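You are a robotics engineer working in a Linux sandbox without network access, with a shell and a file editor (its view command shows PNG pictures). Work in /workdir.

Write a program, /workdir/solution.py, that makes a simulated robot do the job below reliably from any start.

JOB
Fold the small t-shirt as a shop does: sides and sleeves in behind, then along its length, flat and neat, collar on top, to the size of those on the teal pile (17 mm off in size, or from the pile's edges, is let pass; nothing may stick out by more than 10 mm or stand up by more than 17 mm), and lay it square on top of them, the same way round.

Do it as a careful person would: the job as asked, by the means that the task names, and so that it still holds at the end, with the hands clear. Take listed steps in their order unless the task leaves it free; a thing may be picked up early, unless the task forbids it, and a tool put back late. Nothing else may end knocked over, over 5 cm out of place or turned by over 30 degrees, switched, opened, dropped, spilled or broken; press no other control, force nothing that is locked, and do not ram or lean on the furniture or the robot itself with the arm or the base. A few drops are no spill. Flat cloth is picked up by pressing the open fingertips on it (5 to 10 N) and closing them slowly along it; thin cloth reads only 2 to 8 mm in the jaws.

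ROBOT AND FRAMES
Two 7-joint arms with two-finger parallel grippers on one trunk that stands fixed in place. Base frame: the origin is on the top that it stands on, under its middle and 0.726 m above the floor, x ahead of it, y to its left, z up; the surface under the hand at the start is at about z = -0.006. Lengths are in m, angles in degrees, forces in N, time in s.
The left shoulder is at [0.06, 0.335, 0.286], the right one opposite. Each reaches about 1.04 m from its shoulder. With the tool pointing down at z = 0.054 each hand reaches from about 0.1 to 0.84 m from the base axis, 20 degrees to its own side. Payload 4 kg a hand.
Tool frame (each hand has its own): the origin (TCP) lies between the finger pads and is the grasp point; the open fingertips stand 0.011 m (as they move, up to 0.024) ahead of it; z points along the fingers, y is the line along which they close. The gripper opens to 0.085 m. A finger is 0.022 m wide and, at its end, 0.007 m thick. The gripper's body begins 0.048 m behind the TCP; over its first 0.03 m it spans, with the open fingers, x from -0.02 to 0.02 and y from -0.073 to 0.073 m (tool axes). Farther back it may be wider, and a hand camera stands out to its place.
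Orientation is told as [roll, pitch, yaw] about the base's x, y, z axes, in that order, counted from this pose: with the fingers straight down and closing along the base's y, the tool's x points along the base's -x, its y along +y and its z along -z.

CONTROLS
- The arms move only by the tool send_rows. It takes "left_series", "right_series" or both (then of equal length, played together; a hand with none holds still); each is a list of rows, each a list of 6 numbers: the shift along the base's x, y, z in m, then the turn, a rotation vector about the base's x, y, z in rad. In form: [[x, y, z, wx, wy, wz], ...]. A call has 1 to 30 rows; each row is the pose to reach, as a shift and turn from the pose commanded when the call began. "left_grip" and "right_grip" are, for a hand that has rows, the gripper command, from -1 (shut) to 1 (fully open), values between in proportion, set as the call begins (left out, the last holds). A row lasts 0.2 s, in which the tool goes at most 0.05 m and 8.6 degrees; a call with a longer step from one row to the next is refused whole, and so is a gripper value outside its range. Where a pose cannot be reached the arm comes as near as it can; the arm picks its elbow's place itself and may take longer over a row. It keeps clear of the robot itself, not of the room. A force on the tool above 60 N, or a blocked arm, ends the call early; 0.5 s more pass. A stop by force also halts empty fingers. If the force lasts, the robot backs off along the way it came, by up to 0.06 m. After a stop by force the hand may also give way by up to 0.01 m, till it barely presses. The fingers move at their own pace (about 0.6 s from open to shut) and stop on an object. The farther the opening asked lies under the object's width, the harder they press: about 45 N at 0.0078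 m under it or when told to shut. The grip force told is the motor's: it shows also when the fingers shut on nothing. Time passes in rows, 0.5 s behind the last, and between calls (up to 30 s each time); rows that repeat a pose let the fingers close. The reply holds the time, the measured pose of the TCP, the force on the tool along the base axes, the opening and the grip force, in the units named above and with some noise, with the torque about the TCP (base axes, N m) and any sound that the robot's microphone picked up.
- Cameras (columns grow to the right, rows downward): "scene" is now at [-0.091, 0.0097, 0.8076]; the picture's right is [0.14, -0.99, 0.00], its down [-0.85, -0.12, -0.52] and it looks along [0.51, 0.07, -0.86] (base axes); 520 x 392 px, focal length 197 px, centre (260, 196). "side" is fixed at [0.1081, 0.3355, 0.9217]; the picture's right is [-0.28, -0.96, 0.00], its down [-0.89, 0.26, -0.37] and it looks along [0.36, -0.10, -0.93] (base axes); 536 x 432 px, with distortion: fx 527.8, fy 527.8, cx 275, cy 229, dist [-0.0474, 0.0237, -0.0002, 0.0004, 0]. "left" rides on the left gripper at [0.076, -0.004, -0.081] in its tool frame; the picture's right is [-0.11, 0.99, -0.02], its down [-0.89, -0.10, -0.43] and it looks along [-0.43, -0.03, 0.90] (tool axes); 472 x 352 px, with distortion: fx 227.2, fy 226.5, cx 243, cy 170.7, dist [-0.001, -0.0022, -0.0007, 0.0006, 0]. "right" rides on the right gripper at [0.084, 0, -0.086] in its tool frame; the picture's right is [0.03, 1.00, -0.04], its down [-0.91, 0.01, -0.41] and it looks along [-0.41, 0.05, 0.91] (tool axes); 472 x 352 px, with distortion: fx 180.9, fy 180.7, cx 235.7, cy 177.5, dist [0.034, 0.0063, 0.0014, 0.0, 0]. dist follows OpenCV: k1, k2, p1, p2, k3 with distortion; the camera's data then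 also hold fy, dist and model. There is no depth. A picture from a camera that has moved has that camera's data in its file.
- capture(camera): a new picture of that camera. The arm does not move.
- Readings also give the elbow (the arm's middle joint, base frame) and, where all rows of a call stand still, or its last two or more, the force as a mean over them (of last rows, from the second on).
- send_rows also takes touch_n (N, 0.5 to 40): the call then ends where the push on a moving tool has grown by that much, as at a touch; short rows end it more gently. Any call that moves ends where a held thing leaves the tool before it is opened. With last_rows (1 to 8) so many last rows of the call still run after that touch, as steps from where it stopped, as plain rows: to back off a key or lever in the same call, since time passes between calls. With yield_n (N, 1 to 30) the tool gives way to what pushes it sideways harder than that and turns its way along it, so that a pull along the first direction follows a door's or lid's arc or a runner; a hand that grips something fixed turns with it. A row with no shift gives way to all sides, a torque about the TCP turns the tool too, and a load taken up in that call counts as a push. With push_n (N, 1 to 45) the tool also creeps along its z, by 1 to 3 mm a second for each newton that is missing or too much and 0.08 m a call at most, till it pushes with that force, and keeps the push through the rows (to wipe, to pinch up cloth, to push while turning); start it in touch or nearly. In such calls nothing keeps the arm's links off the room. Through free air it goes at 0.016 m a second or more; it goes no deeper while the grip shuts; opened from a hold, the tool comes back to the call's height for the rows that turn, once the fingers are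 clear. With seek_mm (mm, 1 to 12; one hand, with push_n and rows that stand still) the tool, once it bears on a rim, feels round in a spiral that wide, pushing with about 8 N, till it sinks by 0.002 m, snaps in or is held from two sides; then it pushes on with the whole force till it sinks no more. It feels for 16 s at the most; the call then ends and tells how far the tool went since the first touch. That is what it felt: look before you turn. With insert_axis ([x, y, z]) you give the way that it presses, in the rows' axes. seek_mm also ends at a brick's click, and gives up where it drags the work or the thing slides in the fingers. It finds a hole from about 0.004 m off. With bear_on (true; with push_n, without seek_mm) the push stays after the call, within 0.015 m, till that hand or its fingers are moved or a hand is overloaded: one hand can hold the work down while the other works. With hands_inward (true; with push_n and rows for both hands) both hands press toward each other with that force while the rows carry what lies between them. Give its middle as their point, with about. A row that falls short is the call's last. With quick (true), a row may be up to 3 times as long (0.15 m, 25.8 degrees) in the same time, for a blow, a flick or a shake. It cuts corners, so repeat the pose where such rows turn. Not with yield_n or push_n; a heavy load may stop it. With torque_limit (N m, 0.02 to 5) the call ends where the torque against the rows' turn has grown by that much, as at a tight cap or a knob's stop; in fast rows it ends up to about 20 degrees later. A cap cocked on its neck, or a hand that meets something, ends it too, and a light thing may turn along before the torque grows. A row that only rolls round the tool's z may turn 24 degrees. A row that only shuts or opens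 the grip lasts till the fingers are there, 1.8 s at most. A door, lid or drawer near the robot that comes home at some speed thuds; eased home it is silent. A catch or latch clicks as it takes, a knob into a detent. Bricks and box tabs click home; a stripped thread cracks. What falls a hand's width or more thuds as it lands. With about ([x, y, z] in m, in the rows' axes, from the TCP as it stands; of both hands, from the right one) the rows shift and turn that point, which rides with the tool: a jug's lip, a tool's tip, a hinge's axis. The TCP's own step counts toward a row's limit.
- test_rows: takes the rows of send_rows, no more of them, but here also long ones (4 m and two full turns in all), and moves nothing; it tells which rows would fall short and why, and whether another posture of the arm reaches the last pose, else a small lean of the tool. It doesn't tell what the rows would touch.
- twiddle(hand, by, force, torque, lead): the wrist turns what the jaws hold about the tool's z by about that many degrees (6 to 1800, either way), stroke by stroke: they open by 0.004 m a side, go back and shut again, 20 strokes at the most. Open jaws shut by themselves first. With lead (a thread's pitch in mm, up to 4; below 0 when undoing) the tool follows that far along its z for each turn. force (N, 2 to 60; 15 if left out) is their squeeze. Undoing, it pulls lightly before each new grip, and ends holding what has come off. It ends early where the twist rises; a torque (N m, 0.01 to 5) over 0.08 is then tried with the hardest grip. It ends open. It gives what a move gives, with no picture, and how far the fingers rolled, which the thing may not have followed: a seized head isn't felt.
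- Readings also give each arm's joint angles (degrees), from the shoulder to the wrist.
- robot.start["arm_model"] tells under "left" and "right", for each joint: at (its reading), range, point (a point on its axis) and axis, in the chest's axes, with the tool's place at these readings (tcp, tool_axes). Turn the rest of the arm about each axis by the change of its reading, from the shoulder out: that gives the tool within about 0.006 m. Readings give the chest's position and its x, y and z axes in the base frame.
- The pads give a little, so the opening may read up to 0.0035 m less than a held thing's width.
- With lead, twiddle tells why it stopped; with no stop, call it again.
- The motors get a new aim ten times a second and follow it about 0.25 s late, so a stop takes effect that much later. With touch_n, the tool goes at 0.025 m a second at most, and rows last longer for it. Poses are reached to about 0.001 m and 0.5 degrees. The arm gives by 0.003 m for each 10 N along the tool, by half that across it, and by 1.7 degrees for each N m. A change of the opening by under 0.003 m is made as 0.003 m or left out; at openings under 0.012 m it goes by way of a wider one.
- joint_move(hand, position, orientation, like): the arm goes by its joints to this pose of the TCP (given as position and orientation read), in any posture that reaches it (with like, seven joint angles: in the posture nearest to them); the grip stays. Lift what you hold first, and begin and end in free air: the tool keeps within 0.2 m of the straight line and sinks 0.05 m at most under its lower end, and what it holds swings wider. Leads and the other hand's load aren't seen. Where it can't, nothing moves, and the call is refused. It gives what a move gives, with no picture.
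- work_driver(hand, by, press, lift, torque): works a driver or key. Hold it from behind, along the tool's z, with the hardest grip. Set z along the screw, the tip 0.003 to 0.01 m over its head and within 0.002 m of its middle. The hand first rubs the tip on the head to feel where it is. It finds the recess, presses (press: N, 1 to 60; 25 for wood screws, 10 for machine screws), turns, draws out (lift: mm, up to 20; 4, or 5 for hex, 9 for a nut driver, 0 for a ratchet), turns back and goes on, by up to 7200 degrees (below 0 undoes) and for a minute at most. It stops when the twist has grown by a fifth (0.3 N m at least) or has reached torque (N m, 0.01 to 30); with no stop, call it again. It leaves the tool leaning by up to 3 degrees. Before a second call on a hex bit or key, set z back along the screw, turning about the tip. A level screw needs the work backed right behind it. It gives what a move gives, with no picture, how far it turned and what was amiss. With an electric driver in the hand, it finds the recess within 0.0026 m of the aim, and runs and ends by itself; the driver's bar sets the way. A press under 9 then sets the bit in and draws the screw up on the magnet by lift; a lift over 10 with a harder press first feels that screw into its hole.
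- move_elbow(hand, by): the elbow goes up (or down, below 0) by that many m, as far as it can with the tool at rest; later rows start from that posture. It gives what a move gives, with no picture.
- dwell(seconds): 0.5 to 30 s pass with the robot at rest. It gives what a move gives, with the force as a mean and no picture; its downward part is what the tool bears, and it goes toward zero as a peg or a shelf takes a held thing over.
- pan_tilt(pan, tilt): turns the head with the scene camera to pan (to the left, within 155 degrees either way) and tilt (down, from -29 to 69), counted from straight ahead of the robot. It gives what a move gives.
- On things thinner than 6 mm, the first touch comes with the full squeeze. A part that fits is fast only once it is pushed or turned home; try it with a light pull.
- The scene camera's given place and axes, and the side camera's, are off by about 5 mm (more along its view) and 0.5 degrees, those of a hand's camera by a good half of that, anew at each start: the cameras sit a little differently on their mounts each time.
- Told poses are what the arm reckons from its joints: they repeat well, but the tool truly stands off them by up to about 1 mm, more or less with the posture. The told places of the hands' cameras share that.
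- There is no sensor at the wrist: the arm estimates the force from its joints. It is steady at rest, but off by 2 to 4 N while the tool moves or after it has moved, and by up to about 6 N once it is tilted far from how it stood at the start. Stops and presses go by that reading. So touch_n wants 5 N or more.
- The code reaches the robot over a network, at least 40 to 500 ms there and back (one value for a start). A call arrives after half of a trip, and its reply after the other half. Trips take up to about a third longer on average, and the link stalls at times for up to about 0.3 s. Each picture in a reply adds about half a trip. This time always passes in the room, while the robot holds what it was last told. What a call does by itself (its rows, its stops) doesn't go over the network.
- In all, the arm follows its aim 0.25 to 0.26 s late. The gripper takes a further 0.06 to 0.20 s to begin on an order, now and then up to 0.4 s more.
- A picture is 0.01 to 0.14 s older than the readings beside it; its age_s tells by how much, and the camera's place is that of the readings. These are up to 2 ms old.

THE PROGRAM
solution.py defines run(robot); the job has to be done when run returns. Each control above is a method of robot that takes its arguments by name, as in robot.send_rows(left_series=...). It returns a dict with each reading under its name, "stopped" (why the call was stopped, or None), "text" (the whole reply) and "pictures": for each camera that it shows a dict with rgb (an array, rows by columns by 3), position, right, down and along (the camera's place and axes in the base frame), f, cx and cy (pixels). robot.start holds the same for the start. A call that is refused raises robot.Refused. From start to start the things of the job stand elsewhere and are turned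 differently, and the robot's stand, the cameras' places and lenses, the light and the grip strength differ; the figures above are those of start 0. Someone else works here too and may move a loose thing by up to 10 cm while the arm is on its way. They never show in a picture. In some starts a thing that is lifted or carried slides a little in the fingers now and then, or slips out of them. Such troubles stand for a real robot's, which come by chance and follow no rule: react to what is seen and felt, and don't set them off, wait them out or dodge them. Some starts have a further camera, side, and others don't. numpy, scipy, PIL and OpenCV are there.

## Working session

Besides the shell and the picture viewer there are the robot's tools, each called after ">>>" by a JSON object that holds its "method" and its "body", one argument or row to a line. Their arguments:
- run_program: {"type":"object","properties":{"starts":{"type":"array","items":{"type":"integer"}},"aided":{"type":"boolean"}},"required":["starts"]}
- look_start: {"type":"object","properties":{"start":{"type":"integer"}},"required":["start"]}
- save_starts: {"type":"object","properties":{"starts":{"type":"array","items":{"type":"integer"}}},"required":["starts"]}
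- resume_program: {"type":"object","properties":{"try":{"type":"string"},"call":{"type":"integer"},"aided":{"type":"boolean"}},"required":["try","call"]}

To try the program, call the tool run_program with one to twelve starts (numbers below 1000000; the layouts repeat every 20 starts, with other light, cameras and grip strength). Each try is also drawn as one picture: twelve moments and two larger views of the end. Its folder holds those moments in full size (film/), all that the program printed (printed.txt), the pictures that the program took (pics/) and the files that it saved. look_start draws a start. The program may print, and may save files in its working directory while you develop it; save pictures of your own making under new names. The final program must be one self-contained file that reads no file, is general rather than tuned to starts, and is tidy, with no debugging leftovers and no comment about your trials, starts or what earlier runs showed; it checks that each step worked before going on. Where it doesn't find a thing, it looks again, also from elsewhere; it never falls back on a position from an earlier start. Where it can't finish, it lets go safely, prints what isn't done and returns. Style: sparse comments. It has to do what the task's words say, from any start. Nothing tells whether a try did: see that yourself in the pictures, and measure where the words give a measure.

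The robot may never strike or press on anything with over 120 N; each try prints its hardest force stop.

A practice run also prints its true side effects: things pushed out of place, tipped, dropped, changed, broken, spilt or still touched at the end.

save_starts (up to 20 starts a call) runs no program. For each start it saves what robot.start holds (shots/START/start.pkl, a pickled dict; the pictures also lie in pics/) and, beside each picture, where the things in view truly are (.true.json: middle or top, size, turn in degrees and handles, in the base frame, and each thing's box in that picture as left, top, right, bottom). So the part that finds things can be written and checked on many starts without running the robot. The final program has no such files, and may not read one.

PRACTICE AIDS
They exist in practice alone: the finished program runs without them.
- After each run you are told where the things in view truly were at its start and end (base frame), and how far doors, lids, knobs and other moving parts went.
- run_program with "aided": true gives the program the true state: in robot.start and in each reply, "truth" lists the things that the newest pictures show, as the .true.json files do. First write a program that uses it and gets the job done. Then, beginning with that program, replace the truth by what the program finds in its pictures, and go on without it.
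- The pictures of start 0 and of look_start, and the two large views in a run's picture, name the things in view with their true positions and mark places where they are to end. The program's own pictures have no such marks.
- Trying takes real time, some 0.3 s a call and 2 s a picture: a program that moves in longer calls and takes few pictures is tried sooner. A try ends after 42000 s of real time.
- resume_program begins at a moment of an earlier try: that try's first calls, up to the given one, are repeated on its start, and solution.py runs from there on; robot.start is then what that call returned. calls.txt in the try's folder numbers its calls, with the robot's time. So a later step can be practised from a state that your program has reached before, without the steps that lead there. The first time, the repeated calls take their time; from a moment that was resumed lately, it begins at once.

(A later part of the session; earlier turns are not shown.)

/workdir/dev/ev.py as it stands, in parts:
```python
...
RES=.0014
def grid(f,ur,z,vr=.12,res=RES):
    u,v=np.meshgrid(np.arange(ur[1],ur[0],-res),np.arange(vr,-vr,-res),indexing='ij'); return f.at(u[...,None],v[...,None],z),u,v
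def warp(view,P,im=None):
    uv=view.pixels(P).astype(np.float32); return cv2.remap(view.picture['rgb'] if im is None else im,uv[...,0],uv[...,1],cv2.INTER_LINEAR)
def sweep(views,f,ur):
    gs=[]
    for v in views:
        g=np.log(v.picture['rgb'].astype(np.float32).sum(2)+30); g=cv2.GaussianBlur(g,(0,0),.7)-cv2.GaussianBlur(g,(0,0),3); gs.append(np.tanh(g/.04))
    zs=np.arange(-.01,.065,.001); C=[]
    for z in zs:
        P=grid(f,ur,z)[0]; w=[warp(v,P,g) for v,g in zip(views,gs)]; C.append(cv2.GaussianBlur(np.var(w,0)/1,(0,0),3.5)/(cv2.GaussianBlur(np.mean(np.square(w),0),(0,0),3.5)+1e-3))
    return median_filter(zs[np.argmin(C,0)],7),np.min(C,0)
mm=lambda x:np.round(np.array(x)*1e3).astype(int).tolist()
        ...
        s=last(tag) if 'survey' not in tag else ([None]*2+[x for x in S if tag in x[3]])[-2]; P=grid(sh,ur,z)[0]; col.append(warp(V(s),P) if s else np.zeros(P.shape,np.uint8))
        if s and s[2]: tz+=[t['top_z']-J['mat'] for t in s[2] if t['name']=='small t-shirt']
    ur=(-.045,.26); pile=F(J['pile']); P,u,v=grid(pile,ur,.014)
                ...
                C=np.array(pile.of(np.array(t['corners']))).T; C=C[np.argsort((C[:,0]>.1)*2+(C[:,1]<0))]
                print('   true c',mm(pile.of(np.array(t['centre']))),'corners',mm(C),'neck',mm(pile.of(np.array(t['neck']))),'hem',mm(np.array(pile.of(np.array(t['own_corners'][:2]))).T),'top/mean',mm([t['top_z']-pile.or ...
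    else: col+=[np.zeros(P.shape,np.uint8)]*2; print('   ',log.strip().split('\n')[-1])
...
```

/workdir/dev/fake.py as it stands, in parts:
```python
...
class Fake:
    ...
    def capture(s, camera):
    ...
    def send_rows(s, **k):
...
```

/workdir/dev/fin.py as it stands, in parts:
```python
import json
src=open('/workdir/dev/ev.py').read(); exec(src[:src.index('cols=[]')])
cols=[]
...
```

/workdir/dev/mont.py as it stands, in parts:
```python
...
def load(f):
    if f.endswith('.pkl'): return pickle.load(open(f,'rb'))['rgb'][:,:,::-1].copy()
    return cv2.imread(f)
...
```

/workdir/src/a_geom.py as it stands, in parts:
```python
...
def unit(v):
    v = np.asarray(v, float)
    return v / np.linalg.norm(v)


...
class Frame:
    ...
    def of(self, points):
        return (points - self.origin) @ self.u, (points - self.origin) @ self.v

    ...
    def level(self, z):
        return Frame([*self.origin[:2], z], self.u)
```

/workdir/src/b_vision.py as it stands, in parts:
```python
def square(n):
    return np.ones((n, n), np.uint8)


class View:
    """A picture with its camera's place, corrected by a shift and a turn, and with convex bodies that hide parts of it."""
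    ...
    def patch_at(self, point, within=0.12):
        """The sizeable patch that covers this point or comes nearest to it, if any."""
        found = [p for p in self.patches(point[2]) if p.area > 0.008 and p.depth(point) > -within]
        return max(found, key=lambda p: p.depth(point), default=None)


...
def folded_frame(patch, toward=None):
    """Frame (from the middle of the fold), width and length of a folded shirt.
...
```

View /workdir/a.png

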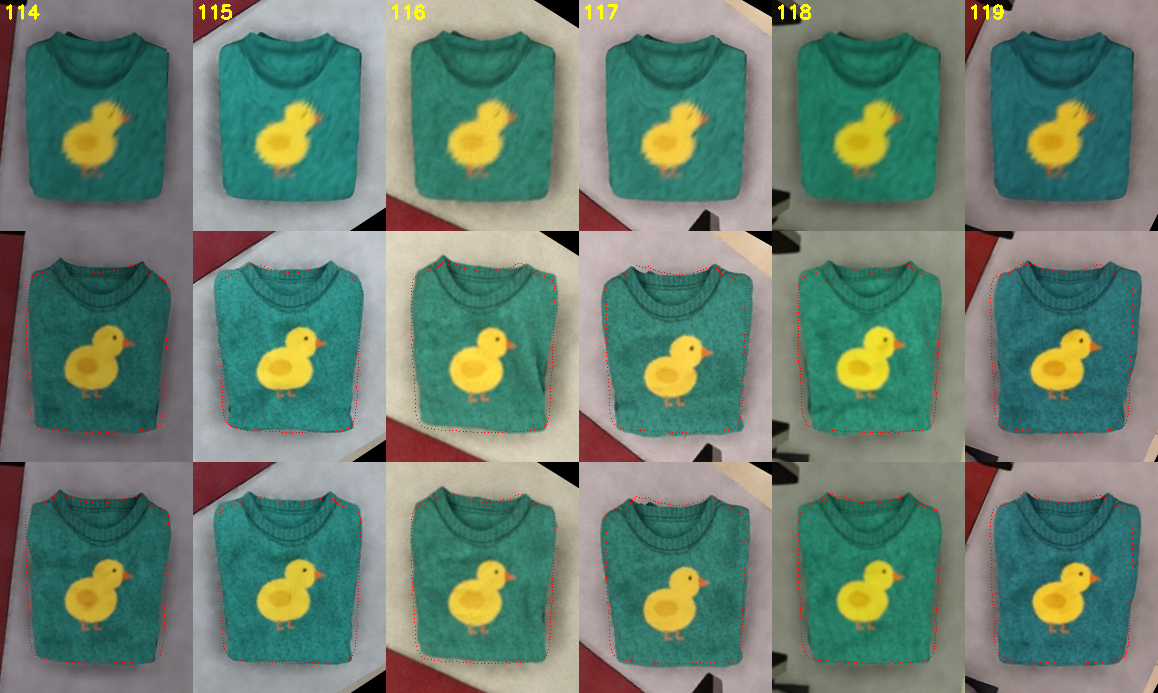

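```bash
cd /workdir && cmp solution.py runs/044_start119/solution.py && cp solution.py dev/final_solution.py && cat > solution.py <<'E'
import pickle
def run(robot):
    out = []
    for d in ([0, 0], [0.06, 0], [-0.06, 0.06]):
        robot.send_rows(right_series=[[d[0] * t, d[1] * t, 0, 0, 0, 0] for t in (0.33, 0.66, 1, 1)])
        r = robot.capture(camera='right'); out.append((r['pictures']['right'], r.get('truth')))
    pickle.dump(out, open('end.pkl', 'wb'))
E
cat > dev/ht.py <<'E'
import json
src=open('/workdir/dev/ev.py').read(); exec(src[:src.index('cols=[]')])
cols=[]
for f in sorted(glob.glob('/workdir/runs/*/end.pkl'),key=lambda x:x.split('start')[1]):
    S=pickle.load(open(f,'rb')); T=S[-1][1]; t=[x for x in T if x['name']=='small t-shirt'][0]; q=max([x for x in T if x['name']=='folded t-shirt'],key=lambda x:x['centre'][2],default=None)
    vs=[View(s[0]) for s in S]; c=np.array(t['centre']); z=c[2]-.014; p=vs[0].patch_at(c); fr,w,l=folded_frame(p,unit(np.array(t['neck'])-c)); fr=fr.level(z)
    ur=(-.03,.25); H,cost=sweep(vs,fr,ur); a,b=fr.of(p.outline); m=cv2.fillPoly(np.zeros(H.shape,np.uint8),[np.c_[(.12-b)/RES,(ur[1]-a)/RES].astype(np.int32)],1); inner=(cv2.erode(m,square(11))>0)&(cost<.4)
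    h50,h99=np.percentile(H[inner],[50,99]); C=np.array(fr.of(np.array(t['corners']+[t['neck']])))
    print(f.split('start')[1][:3],'stereo rise over median',mm(h99-h50),'true top over own middle',mm(t['top_z']-c[2]),'true corner span w,l',mm(np.ptp(C,axis=1)[::-1]))
    hm=cv2.applyColorMap(np.clip((H-h50+.025)/.05*255,0,255).astype(np.uint8),cv2.COLORMAP_TURBO)[...,::-1].copy(); hm[m==0]=0
    col=np.vstack([warp(vs[0],grid(fr,ur,.014)[0]),hm]); cv2.putText(col,f.split('start')[1][:3],(3,18),0,.6,(255,255,0),2); cols.append(col)
cv2.imwrite('/workdir/a.png',cv2.resize(np.hstack(cols)[:,:,::-1],None,fx=.8,fy=.8,interpolation=cv2.INTER_AREA))
E
```

```text
(no output)
```

>>> {"method": "resume_program", "body": {
  "try": "043_start110",
  "call": 102,
  "aided": true
}}

```text
start 110: the program ran to its end; ended at 244 s after 6 calls; force stops 0; side effects: none; picture: runs/045_start110/film.png
truly, at the start (base frame, m): small t-shirt middle [0.472, -0.092, 0.003], its own corners (two of the hem, then the upper outer ends) [[0.288, -0.31, 0.002], [0.206, 0.012, 0.003], [0.52, 0.181, 0.003], [0.645, -0.308, 0.003]], the middle of its top edge [0.668, -0.042, 0.002], 100% lying open; easter banner middle [0.424, 0.296, 0.07], turned -83.0 degrees; dark red mat middle [0.405, -0.069, -0.001], turned -85.0 degrees; banner block middle [0.42, 0.323, 0.009], turned -83.0 degrees; plaster lamb middle [0.306, 0.314, 0.037], turned -173.0 degrees; folded t-shirt middle [0.476, -0.547, 0.026]; folded t-shirt middle [0.479, -0.555, 0.006]
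truly, at the end (base frame, m): small t-shirt middle [0.465, -0.542, 0.045], its own corners (two of the hem, then the upper outer ends) [[0.561, -0.576, 0.045], [0.533, -0.625, 0.043], [0.523, -0.518, 0.041], [0.482, -0.613, 0.053]], the middle of its top edge [0.566, -0.592, 0.039], 27% lying open; easter banner middle [0.424, 0.296, 0.07], turned -83.0 degrees; folded t-shirt middle [0.475, -0.546, 0.023]; folded t-shirt middle [0.479, -0.555, 0.005]; banner block middle [0.42, 0.323, 0.009], turned -83.0 degrees; plaster lamb middle [0.306, 0.314, 0.037], turned -173.0 degrees; checked napkin middle [0.595, 0.432, 0.008], its own corners [[0.486, 0.538, -0.003], [0.515, 0.324, -0.003], [0.7, 0.314, -0.003], [0.666, 0.547, -0.003]], 48% lying open; dark red mat middle [0.405, -0.069, -0.001], turned -85.0 degrees; square basket middle [0.35, 0.512, 0.012], turned -80.0 degrees
```

>>> {"method": "resume_program", "body": {
  "try": "044_start114",
  "call": 97,
  "aided": true
}}

```text
start 114: the program ran to its end; ended at 215 s after 6 calls; force stops 0; side effects: none; picture: runs/046_start114/film.png
truly, at the start (base frame, m): small t-shirt middle [0.408, 0.099, 0.001], its own corners (two of the hem, then the upper outer ends) [[0.217, -0.114, 0.0], [0.146, 0.212, 0.001], [0.466, 0.37, 0.001], [0.574, -0.124, 0.001]], the middle of its top edge [0.606, 0.142, 0.0], 100% lying open; easter banner middle [0.346, 0.508, 0.067], turned -107.0 degrees; folded t-shirt middle [0.515, -0.292, 0.024]; dark red mat middle [0.407, 0.132, -0.004], turned -85.0 degrees; banner block middle [0.353, 0.534, 0.006], turned -106.0 degrees; folded t-shirt middle [0.522, -0.296, 0.004]; checked napkin middle [0.538, 0.62, 0.006], its own corners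 [[0.435, 0.731, -0.005], [0.454, 0.516, -0.005], [0.639, 0.498, -0.005], [0.614, 0.732, -0.005]], 48% lying open; plaster lamb middle [0.227, 0.499, 0.034], turned -146.0 degrees
truly, at the end (base frame, m): small t-shirt middle [0.507, -0.293, 0.041], its own corners (two of the hem, then the upper outer ends) [[0.602, -0.25, 0.037], [0.589, -0.298, 0.05], [0.534, -0.233, 0.038], [0.561, -0.341, 0.044]], the middle of its top edge [0.618, -0.275, 0.036], 26% lying open; folded t-shirt middle [0.514, -0.292, 0.021]; folded t-shirt middle [0.522, -0.296, 0.003]; dark red mat middle [0.407, 0.132, -0.004], turned -85.0 degrees; easter banner middle [0.346, 0.508, 0.067], turned -107.0 degrees; banner block middle [0.353, 0.534, 0.006], turned -106.0 degrees; plaster lamb middle [0.227, 0.499, 0.034], turned -146.0 degrees
```

```bash
cd /workdir && cp solution.py dev/look_only.py && cp dev/final_solution.py solution.py && python3 dev/ht.py
```

```text
110 stereo rise over median 6 true top over own middle 16 true corner span w,l [183, 209]
114 stereo rise over median 9 true top over own middle 17 true corner span w,l [181, 205]
```

```bash
cd /workdir && cp dev/look_only.py solution.py
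```

```text
(no output)
```

>>> {"method": "resume_program", "body": {
  "try": "043_start111",
  "call": 98,
  "aided": true
}}

```text
start 111: the program ran to its end; ended at 233 s after 6 calls; force stops 0; side effects: none; picture: runs/047_start111/film.png
truly, at the start (base frame, m): small t-shirt middle [0.466, 0.079, 0.0], its own corners (two of the hem, then the upper outer ends) [[0.226, -0.075, 0.0], [0.243, 0.257, 0.0], [0.594, 0.325, 0.001], [0.567, -0.179, 0.001]], the middle of its top edge [0.668, 0.068, 0.0], 100% lying open; easter banner middle [0.532, 0.454, 0.067], turned -49.0 degrees; banner block middle [0.514, 0.475, 0.006], turned -49.0 degrees; plaster lamb middle [0.372, 0.486, 0.034], turned 169.0 degrees; dark red mat middle [0.431, 0.1, -0.004], turned -98.0 degrees; folded t-shirt middle [0.429, -0.338, 0.024]; folded t-shirt middle [0.435, -0.344, 0.004]
truly, at the end (base frame, m): small t-shirt middle [0.42, -0.341, 0.04], its own corners (two of the hem, then the upper outer ends) [[0.518, -0.316, 0.039], [0.527, -0.376, 0.037], [0.47, -0.294, 0.039], [0.453, -0.399, 0.044]], the middle of its top edge [0.53, -0.339, 0.036], 26% lying open; folded t-shirt middle [0.427, -0.338, 0.02]; folded t-shirt middle [0.435, -0.344, 0.003]; dark red mat middle [0.431, 0.1, -0.004], turned -98.0 degrees; easter banner middle [0.532, 0.454, 0.067], turned -49.0 degrees; plaster lamb middle [0.372, 0.486, 0.034], turned 169.0 degrees; banner block middle [0.514, 0.475, 0.006], turned -49.0 degrees
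```

>>> {"method": "resume_program", "body": {
  "try": "043_start112",
  "call": 100,
  "aided": true
}}

```text
start 112: the program ran to its end; ended at 249 s after 6 calls; force stops 0; side effects: none; picture: runs/048_start112/film.png
truly, at the start (base frame, m): small t-shirt middle [0.477, 0.001, 0.002], its own corners (two of the hem, then the upper outer ends) [[0.244, -0.165, 0.001], [0.246, 0.168, 0.002], [0.592, 0.252, 0.002], [0.59, -0.252, 0.002]], the middle of its top edge [0.679, 0.0, 0.001], 100% lying open; easter banner middle [0.528, 0.364, 0.068], turned -77.0 degrees; dark red mat middle [0.443, 0.005, -0.003], turned -95.0 degrees; banner block middle [0.522, 0.391, 0.007], turned -77.0 degrees; plaster lamb middle [0.358, 0.398, 0.035], turned -158.0 degrees; folded t-shirt middle [0.477, -0.436, 0.025]; checked napkin middle [0.689, 0.459, 0.007], its own corners [[0.606, 0.586, -0.004], [0.588, 0.371, -0.004], [0.767, 0.321, -0.004], [0.783, 0.556, -0.004]], 48% lying open; folded t-shirt middle [0.482, -0.443, 0.005]; square basket middle [0.44, 0.576, 0.01], turned -91.0 degrees
truly, at the end (base frame, m): small t-shirt middle [0.467, -0.437, 0.043], its own corners (two of the hem, then the upper outer ends) [[0.572, -0.435, 0.038], [0.564, -0.504, 0.039], [0.512, -0.383, 0.041], [0.493, -0.488, 0.048]], the middle of its top edge [0.574, -0.454, 0.038], 25% lying open; folded t-shirt middle [0.476, -0.436, 0.023]; easter banner middle [0.528, 0.364, 0.068], turned -77.0 degrees; folded t-shirt middle [0.481, -0.443, 0.005]; plaster lamb middle [0.358, 0.398, 0.035], turned -158.0 degrees; banner block middle [0.522, 0.391, 0.007], turned -77.0 degrees; dark red mat middle [0.443, 0.005, -0.003], turned -95.0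 degrees; square basket middle [0.44, 0.576, 0.01], turned -91.0 degrees; checked napkin middle [0.689, 0.459, 0.007], its own corners [[0.606, 0.586, -0.004], [0.588, 0.371, -0.004], [0.767, 0.321, -0.004], [0.783, 0.556, -0.004]], 48% lying open
```

>>> {"method": "resume_program", "body": {
  "try": "043_start113",
  "call": 99,
  "aided": true
}}

```text
start 113: the program ran to its end; ended at 219 s after 6 calls; force stops 0; side effects: none; picture: runs/049_start113/film.png
truly, at the start (base frame, m): small t-shirt middle [0.452, 0.011, 0.006], its own corners (two of the hem, then the upper outer ends) [[0.225, -0.162, 0.005], [0.216, 0.171, 0.006], [0.56, 0.266, 0.006], [0.574, -0.238, 0.006]], the middle of its top edge [0.655, 0.016, 0.005], 100% lying open; easter banner middle [0.457, 0.389, 0.073], turned -97.0 degrees; dark red mat middle [0.458, 0.012, 0.002], turned -92.0 degrees; banner block middle [0.46, 0.416, 0.012], turned -97.0 degrees; plaster lamb middle [0.342, 0.423, 0.04], turned 167.0 degrees; folded t-shirt middle [0.315, -0.413, 0.029]; checked napkin middle [0.654, 0.481, 0.011], its own corners [[0.568, 0.605, 0.0], [0.555, 0.39, 0.0], [0.736, 0.346, 0.0], [0.746, 0.581, 0.0]], 48% lying open; folded t-shirt middle [0.32, -0.42, 0.009]
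truly, at the end (base frame, m): small t-shirt middle [0.305, -0.415, 0.045], its own corners (two of the hem, then the upper outer ends) [[0.406, -0.418, 0.044], [0.401, -0.489, 0.042], [0.358, -0.368, 0.046], [0.335, -0.472, 0.048]], the middle of its top edge [0.415, -0.43, 0.042], 26% lying open; folded t-shirt middle [0.313, -0.413, 0.026]; folded t-shirt middle [0.32, -0.42, 0.009]; easter banner middle [0.457, 0.389, 0.073], turned -97.0 degrees; banner block middle [0.46, 0.416, 0.012], turned -97.0 degrees; plaster lamb middle [0.342, 0.423, 0.04], turned 167.0 degrees; dark red mat middle [0.458, 0.012, 0.002], turned -92.0 degrees; checked napkin middle [0.654, 0.481, 0.011], its own corners [[0.568, 0.605, 0.0], [0.555, 0.39, 0.0], [0.736, 0.346, 0.0], [0.746, 0.581, 0.0]], 48% lying open; square basket middle [0.423, 0.588, 0.015], turned -94.0 degrees
```

>>> {"method": "resume_program", "body": {
  "try": "044_start115",
  "call": 104,
  "aided": true
}}

```text
start 115: the program ran to its end; ended at 278 s after 6 calls; force stops 0; side effects: none; picture: runs/050_start115/film.png
truly, at the start (base frame, m): small t-shirt middle [0.428, 0.056, 0.005], its own corners (two of the hem, then the upper outer ends) [[0.225, -0.145, 0.004], [0.173, 0.184, 0.005], [0.501, 0.324, 0.005], [0.581, -0.175, 0.006]], the middle of its top edge [0.628, 0.088, 0.004], 100% lying open; easter banner middle [0.408, 0.415, 0.072], turned -111.0 degrees; folded t-shirt middle [0.507, -0.399, 0.028]; folded t-shirt middle [0.515, -0.396, 0.008]; dark red mat middle [0.436, 0.06, 0.001], turned -86.0 degrees; banner block middle [0.418, 0.44, 0.011], turned -111.0 degrees; plaster lamb middle [0.263, 0.427, 0.039], turned -157.0 degrees; checked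 napkin middle [0.571, 0.538, 0.01], its own corners [[0.47, 0.651, -0.001], [0.483, 0.436, -0.001], [0.667, 0.413, -0.001], [0.65, 0.647, -0.001]], 48% lying open
truly, at the end (base frame, m): small t-shirt middle [0.503, -0.404, 0.047], its own corners (two of the hem, then the upper outer ends) [[0.513, -0.298, 0.042], [0.589, -0.336, 0.043], [0.482, -0.346, 0.046], [0.564, -0.372, 0.055]], the middle of its top edge [0.556, -0.307, 0.041], 27% lying open; folded t-shirt middle [0.506, -0.4, 0.026]; folded t-shirt middle [0.515, -0.397, 0.008]; easter banner middle [0.408, 0.415, 0.072], turned -111.0 degrees; dark red mat middle [0.436, 0.06, 0.001], turned -86.0 degrees; banner block middle [0.418, 0.44, 0.011], turned -111.0 degrees; plaster lamb middle [0.263, 0.427, 0.039], turned -157.0 degrees; checked napkin middle [0.571, 0.538, 0.01], its own corners [[0.47, 0.651, -0.001], [0.483, 0.436, -0.001], [0.667, 0.413, -0.001], [0.65, 0.647, -0.001]], 48% lying open
```

>>> {"method": "resume_program", "body": {
  "try": "044_start116",
  "call": 98,
  "aided": true
}}

```text
start 116: the program ran to its end; ended at 226 s after 6 calls; force stops 0; side effects: none; picture: runs/051_start116/film.png
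truly, at the start (base frame, m): small t-shirt middle [0.47, -0.027, -0.002], its own corners (two of the hem, then the upper outer ends) [[0.265, -0.226, -0.003], [0.216, 0.103, -0.002], [0.545, 0.24, -0.002], [0.621, -0.259, -0.002]], the middle of its top edge [0.67, 0.003, -0.003], 100% lying open; easter banner middle [0.432, 0.375, 0.065], turned -88.0 degrees; folded t-shirt middle [0.498, -0.445, 0.021]; dark red mat middle [0.419, 0.007, -0.006], turned -86.0 degrees; folded t-shirt middle [0.496, -0.453, 0.001]; plaster lamb middle [0.31, 0.392, 0.032], turned -163.0 degrees; banner block middle [0.431, 0.402, 0.004], turned -88.0 degrees
truly, at the end (base frame, m): small t-shirt middle [0.495, -0.44, 0.038], its own corners (two of the hem, then the upper outer ends) [[0.562, -0.532, 0.038], [0.501, -0.555, 0.035], [0.561, -0.446, 0.036], [0.465, -0.496, 0.043]], the middle of its top edge [0.546, -0.535, 0.039], 26% lying open; folded t-shirt middle [0.498, -0.443, 0.018]; easter banner middle [0.432, 0.375, 0.065], turned -88.0 degrees; folded t-shirt middle [0.496, -0.453, 0.001]; banner block middle [0.431, 0.402, 0.004], turned -88.0 degrees; plaster lamb middle [0.31, 0.392, 0.032], turned -163.0 degrees; dark red mat middle [0.419, 0.007, -0.006], turned -86.0 degrees; checked napkin middle [0.604, 0.492, 0.003], its own corners [[0.503, 0.605, -0.008], [0.517, 0.389, -0.008], [0.701, 0.367, -0.008], [0.683, 0.601, -0.008]], 48% lying open; square basket middle [0.362, 0.571, 0.007], turned -87.0 degrees
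```

>>> {"method": "resume_program", "body": {
  "try": "044_start117",
  "call": 101,
  "aided": true
}}

```text
start 117: the program ran to its end; ended at 242 s after 6 calls; force stops 0; side effects: none; picture: runs/052_start117/film.png
truly, at the start (base frame, m): small t-shirt middle [0.411, -0.019, 0.004], its own corners (two of the hem, then the upper outer ends) [[0.166, -0.165, 0.003], [0.194, 0.167, 0.004], [0.547, 0.223, 0.005], [0.504, -0.28, 0.005]], the middle of its top edge [0.613, -0.036, 0.003], 100% lying open; easter banner middle [0.447, 0.35, 0.071], turned -97.0 degrees; banner block middle [0.45, 0.377, 0.01], turned -97.0 degrees; plaster lamb middle [0.33, 0.39, 0.038], turned -176.0 degrees; checked napkin middle [0.645, 0.441, 0.009], its own corners [[0.565, 0.57, -0.002], [0.542, 0.355, -0.002], [0.72, 0.301, -0.002], [0.742, 0.536, -0.002]], 48% lying open; dark red mat middle [0.378, -0.007, 0.0], turned -97.0 degrees; folded t-shirt middle [0.386, -0.479, 0.027]; folded t-shirt middle [0.384, -0.487, 0.007]; square basket middle [0.404, 0.565, 0.013], turned -95.0 degrees
truly, at the end (base frame, m): small t-shirt middle [0.378, -0.469, 0.045], its own corners (two of the hem, then the upper outer ends) [[0.455, -0.55, 0.042], [0.398, -0.581, 0.042], [0.44, -0.48, 0.043], [0.357, -0.527, 0.047]], the middle of its top edge [0.441, -0.558, 0.044], 27% lying open; easter banner middle [0.447, 0.35, 0.071], turned -97.0 degrees; folded t-shirt middle [0.384, -0.477, 0.024]; folded t-shirt middle [0.384, -0.487, 0.007]; banner block middle [0.45, 0.377, 0.01], turned -97.0 degrees; plaster lamb middle [0.33, 0.39, 0.038], turned -176.0 degrees; dark red mat middle [0.378, -0.007, 0.0], turned -97.0 degrees; checked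 napkin middle [0.645, 0.441, 0.009], its own corners [[0.565, 0.57, -0.002], [0.542, 0.355, -0.002], [0.72, 0.301, -0.002], [0.742, 0.536, -0.002]], 48% lying open; square basket middle [0.404, 0.565, 0.013], turned -95.0 degrees
```

>>> {"method": "resume_program", "body": {
  "try": "044_start118",
  "call": 102,
  "aided": true
}}

```text
start 118: the program ran to its end; ended at 229 s after 6 calls; force stops 0; side effects: none; picture: runs/053_start118/film.png
truly, at the start (base frame, m): small t-shirt middle [0.421, -0.018, 0.005], its own corners (two of the hem, then the upper outer ends) [[0.187, -0.182, 0.005], [0.191, 0.151, 0.005], [0.539, 0.232, 0.006], [0.527, -0.27, 0.004]], the middle of its top edge [0.624, -0.021, 0.004], 100% lying open; easter banner middle [0.475, 0.368, 0.072], turned -96.0 degrees; banner block middle [0.477, 0.395, 0.011], turned -96.0 degrees; dark red mat middle [0.361, 0.016, 0.001], turned -97.0 degrees; plaster lamb middle [0.325, 0.412, 0.039], turned 178.0 degrees; checked napkin middle [0.64, 0.453, 0.01], its own corners [[0.559, 0.581, 0.0], [0.537, 0.366, 0.0], [0.715, 0.314, 0.0], [0.736, 0.548, 0.0]], 48% lying open; folded t-shirt middle [0.284, -0.466, 0.029]
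truly, at the end (base frame, m): small t-shirt middle [0.275, -0.466, 0.044], its own corners (two of the hem, then the upper outer ends) [[0.369, -0.425, 0.042], [0.368, -0.487, 0.048], [0.314, -0.415, 0.043], [0.326, -0.518, 0.052]], the middle of its top edge [0.386, -0.458, 0.041], 25% lying open; folded t-shirt middle [0.282, -0.466, 0.025]; easter banner middle [0.475, 0.368, 0.072], turned -96.0 degrees; folded t-shirt middle [0.29, -0.471, 0.008]; banner block middle [0.477, 0.395, 0.011], turned -96.0 degrees; plaster lamb middle [0.325, 0.412, 0.039], turned 178.0 degrees; dark red mat middle [0.361, 0.016, 0.001], turned -97.0 degrees; checked napkin middle [0.64, 0.453, 0.01], its own corners [[0.559, 0.581, 0.0], [0.537, 0.366, 0.0], [0.715, 0.314, 0.0], [0.736, 0.548, 0.0]], 48% lying open; square basket middle [0.389, 0.578, 0.014], turned -91.0 degrees
```

>>> {"method": "resume_program", "body": {
  "try": "044_start119",
  "call": 99,
  "aided": true
}}

```text
start 119: the program ran to its end; ended at 240 s after 6 calls; force stops 0; side effects: none; picture: runs/054_start119/film.png
truly, at the start (base frame, m): small t-shirt middle [0.457, -0.003, 0.006], its own corners (two of the hem, then the upper outer ends) [[0.231, -0.178, 0.005], [0.219, 0.155, 0.006], [0.561, 0.254, 0.006], [0.581, -0.25, 0.006]], the middle of its top edge [0.659, 0.005, 0.005], 100% lying open; dark red mat middle [0.446, 0.029, 0.001], turned -94.0 degrees; easter banner middle [0.446, 0.396, 0.072], turned -82.0 degrees; banner block middle [0.442, 0.423, 0.011], turned -82.0 degrees; plaster lamb middle [0.334, 0.422, 0.039], turned 141.0 degrees; folded t-shirt middle [0.306, -0.419, 0.029]; folded t-shirt middle [0.314, -0.422, 0.009]; checked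 napkin middle [0.658, 0.492, 0.011], its own corners [[0.574, 0.617, 0.0], [0.558, 0.402, 0.0], [0.738, 0.355, 0.0], [0.751, 0.59, 0.0]], 48% lying open
truly, at the end (base frame, m): small t-shirt middle [0.296, -0.424, 0.045], its own corners (two of the hem, then the upper outer ends) [[0.369, -0.373, 0.048], [0.411, -0.428, 0.042], [0.334, -0.363, 0.045], [0.353, -0.466, 0.049]], the middle of its top edge [0.403, -0.39, 0.041], 27% lying open; folded t-shirt middle [0.302, -0.419, 0.025]; folded t-shirt middle [0.313, -0.422, 0.008]; easter banner middle [0.446, 0.396, 0.072], turned -82.0 degrees; dark red mat middle [0.446, 0.029, 0.001], turned -94.0 degrees; banner block middle [0.442, 0.423, 0.011], turned -82.0 degrees; plaster lamb middle [0.334, 0.422, 0.039], turned 141.0 degrees; checked napkin middle [0.658, 0.492, 0.011], its own corners [[0.574, 0.617, 0.0], [0.558, 0.402, 0.0], [0.738, 0.355, 0.0], [0.751, 0.59, 0.0]], 48% lying open
```

```bash
cd /workdir && cp dev/final_solution.py solution.py && cmp solution.py runs/044_start119/solution.py && echo "final restored" && python3 dev/ht.py
```

```text
final restored
110 stereo rise over median 6 true top over own middle 16 true corner span w,l [183, 209]
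111 stereo rise over median 7 true top over own middle 18 true corner span w,l [181, 207]
112 stereo rise over median 9 true top over own middle 20 true corner span w,l [180, 205]
113 stereo rise over median 7 true top over own middle 19 true corner span w,l [184, 204]
114 stereo rise over median 9 true top over own middle 17 true corner span w,l [181, 205]
115 stereo rise over median 8 true top over own middle 17 true corner span w,l [182, 210]
116 stereo rise over median 7 true top over own middle 22 true corner span w,l [177, 205]
117 stereo rise over median 8 true top over own middle 21 true corner span w,l [190, 208]
118 stereo rise over median 6 true top over own middle 17 true corner span w,l [182, 210]
119 stereo rise over median 6 true top over own middle 15 true corner span w,l [180, 213]
```

View /workdir/a.png

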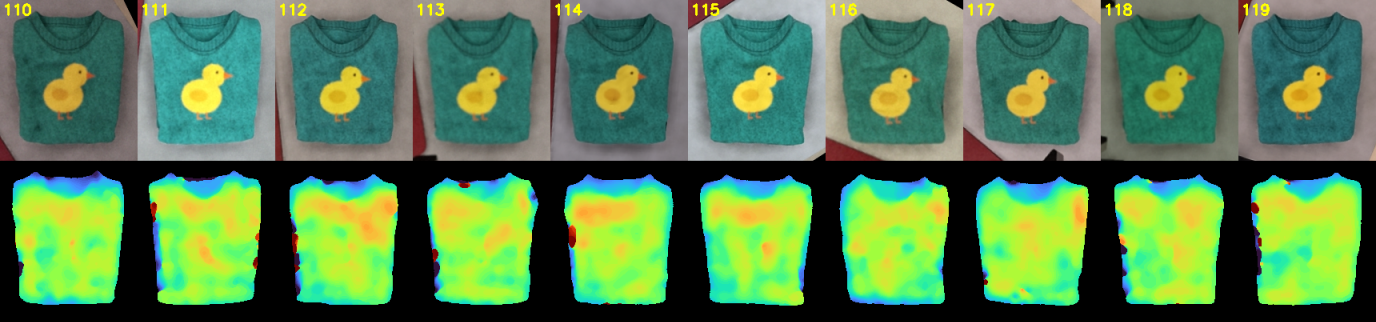

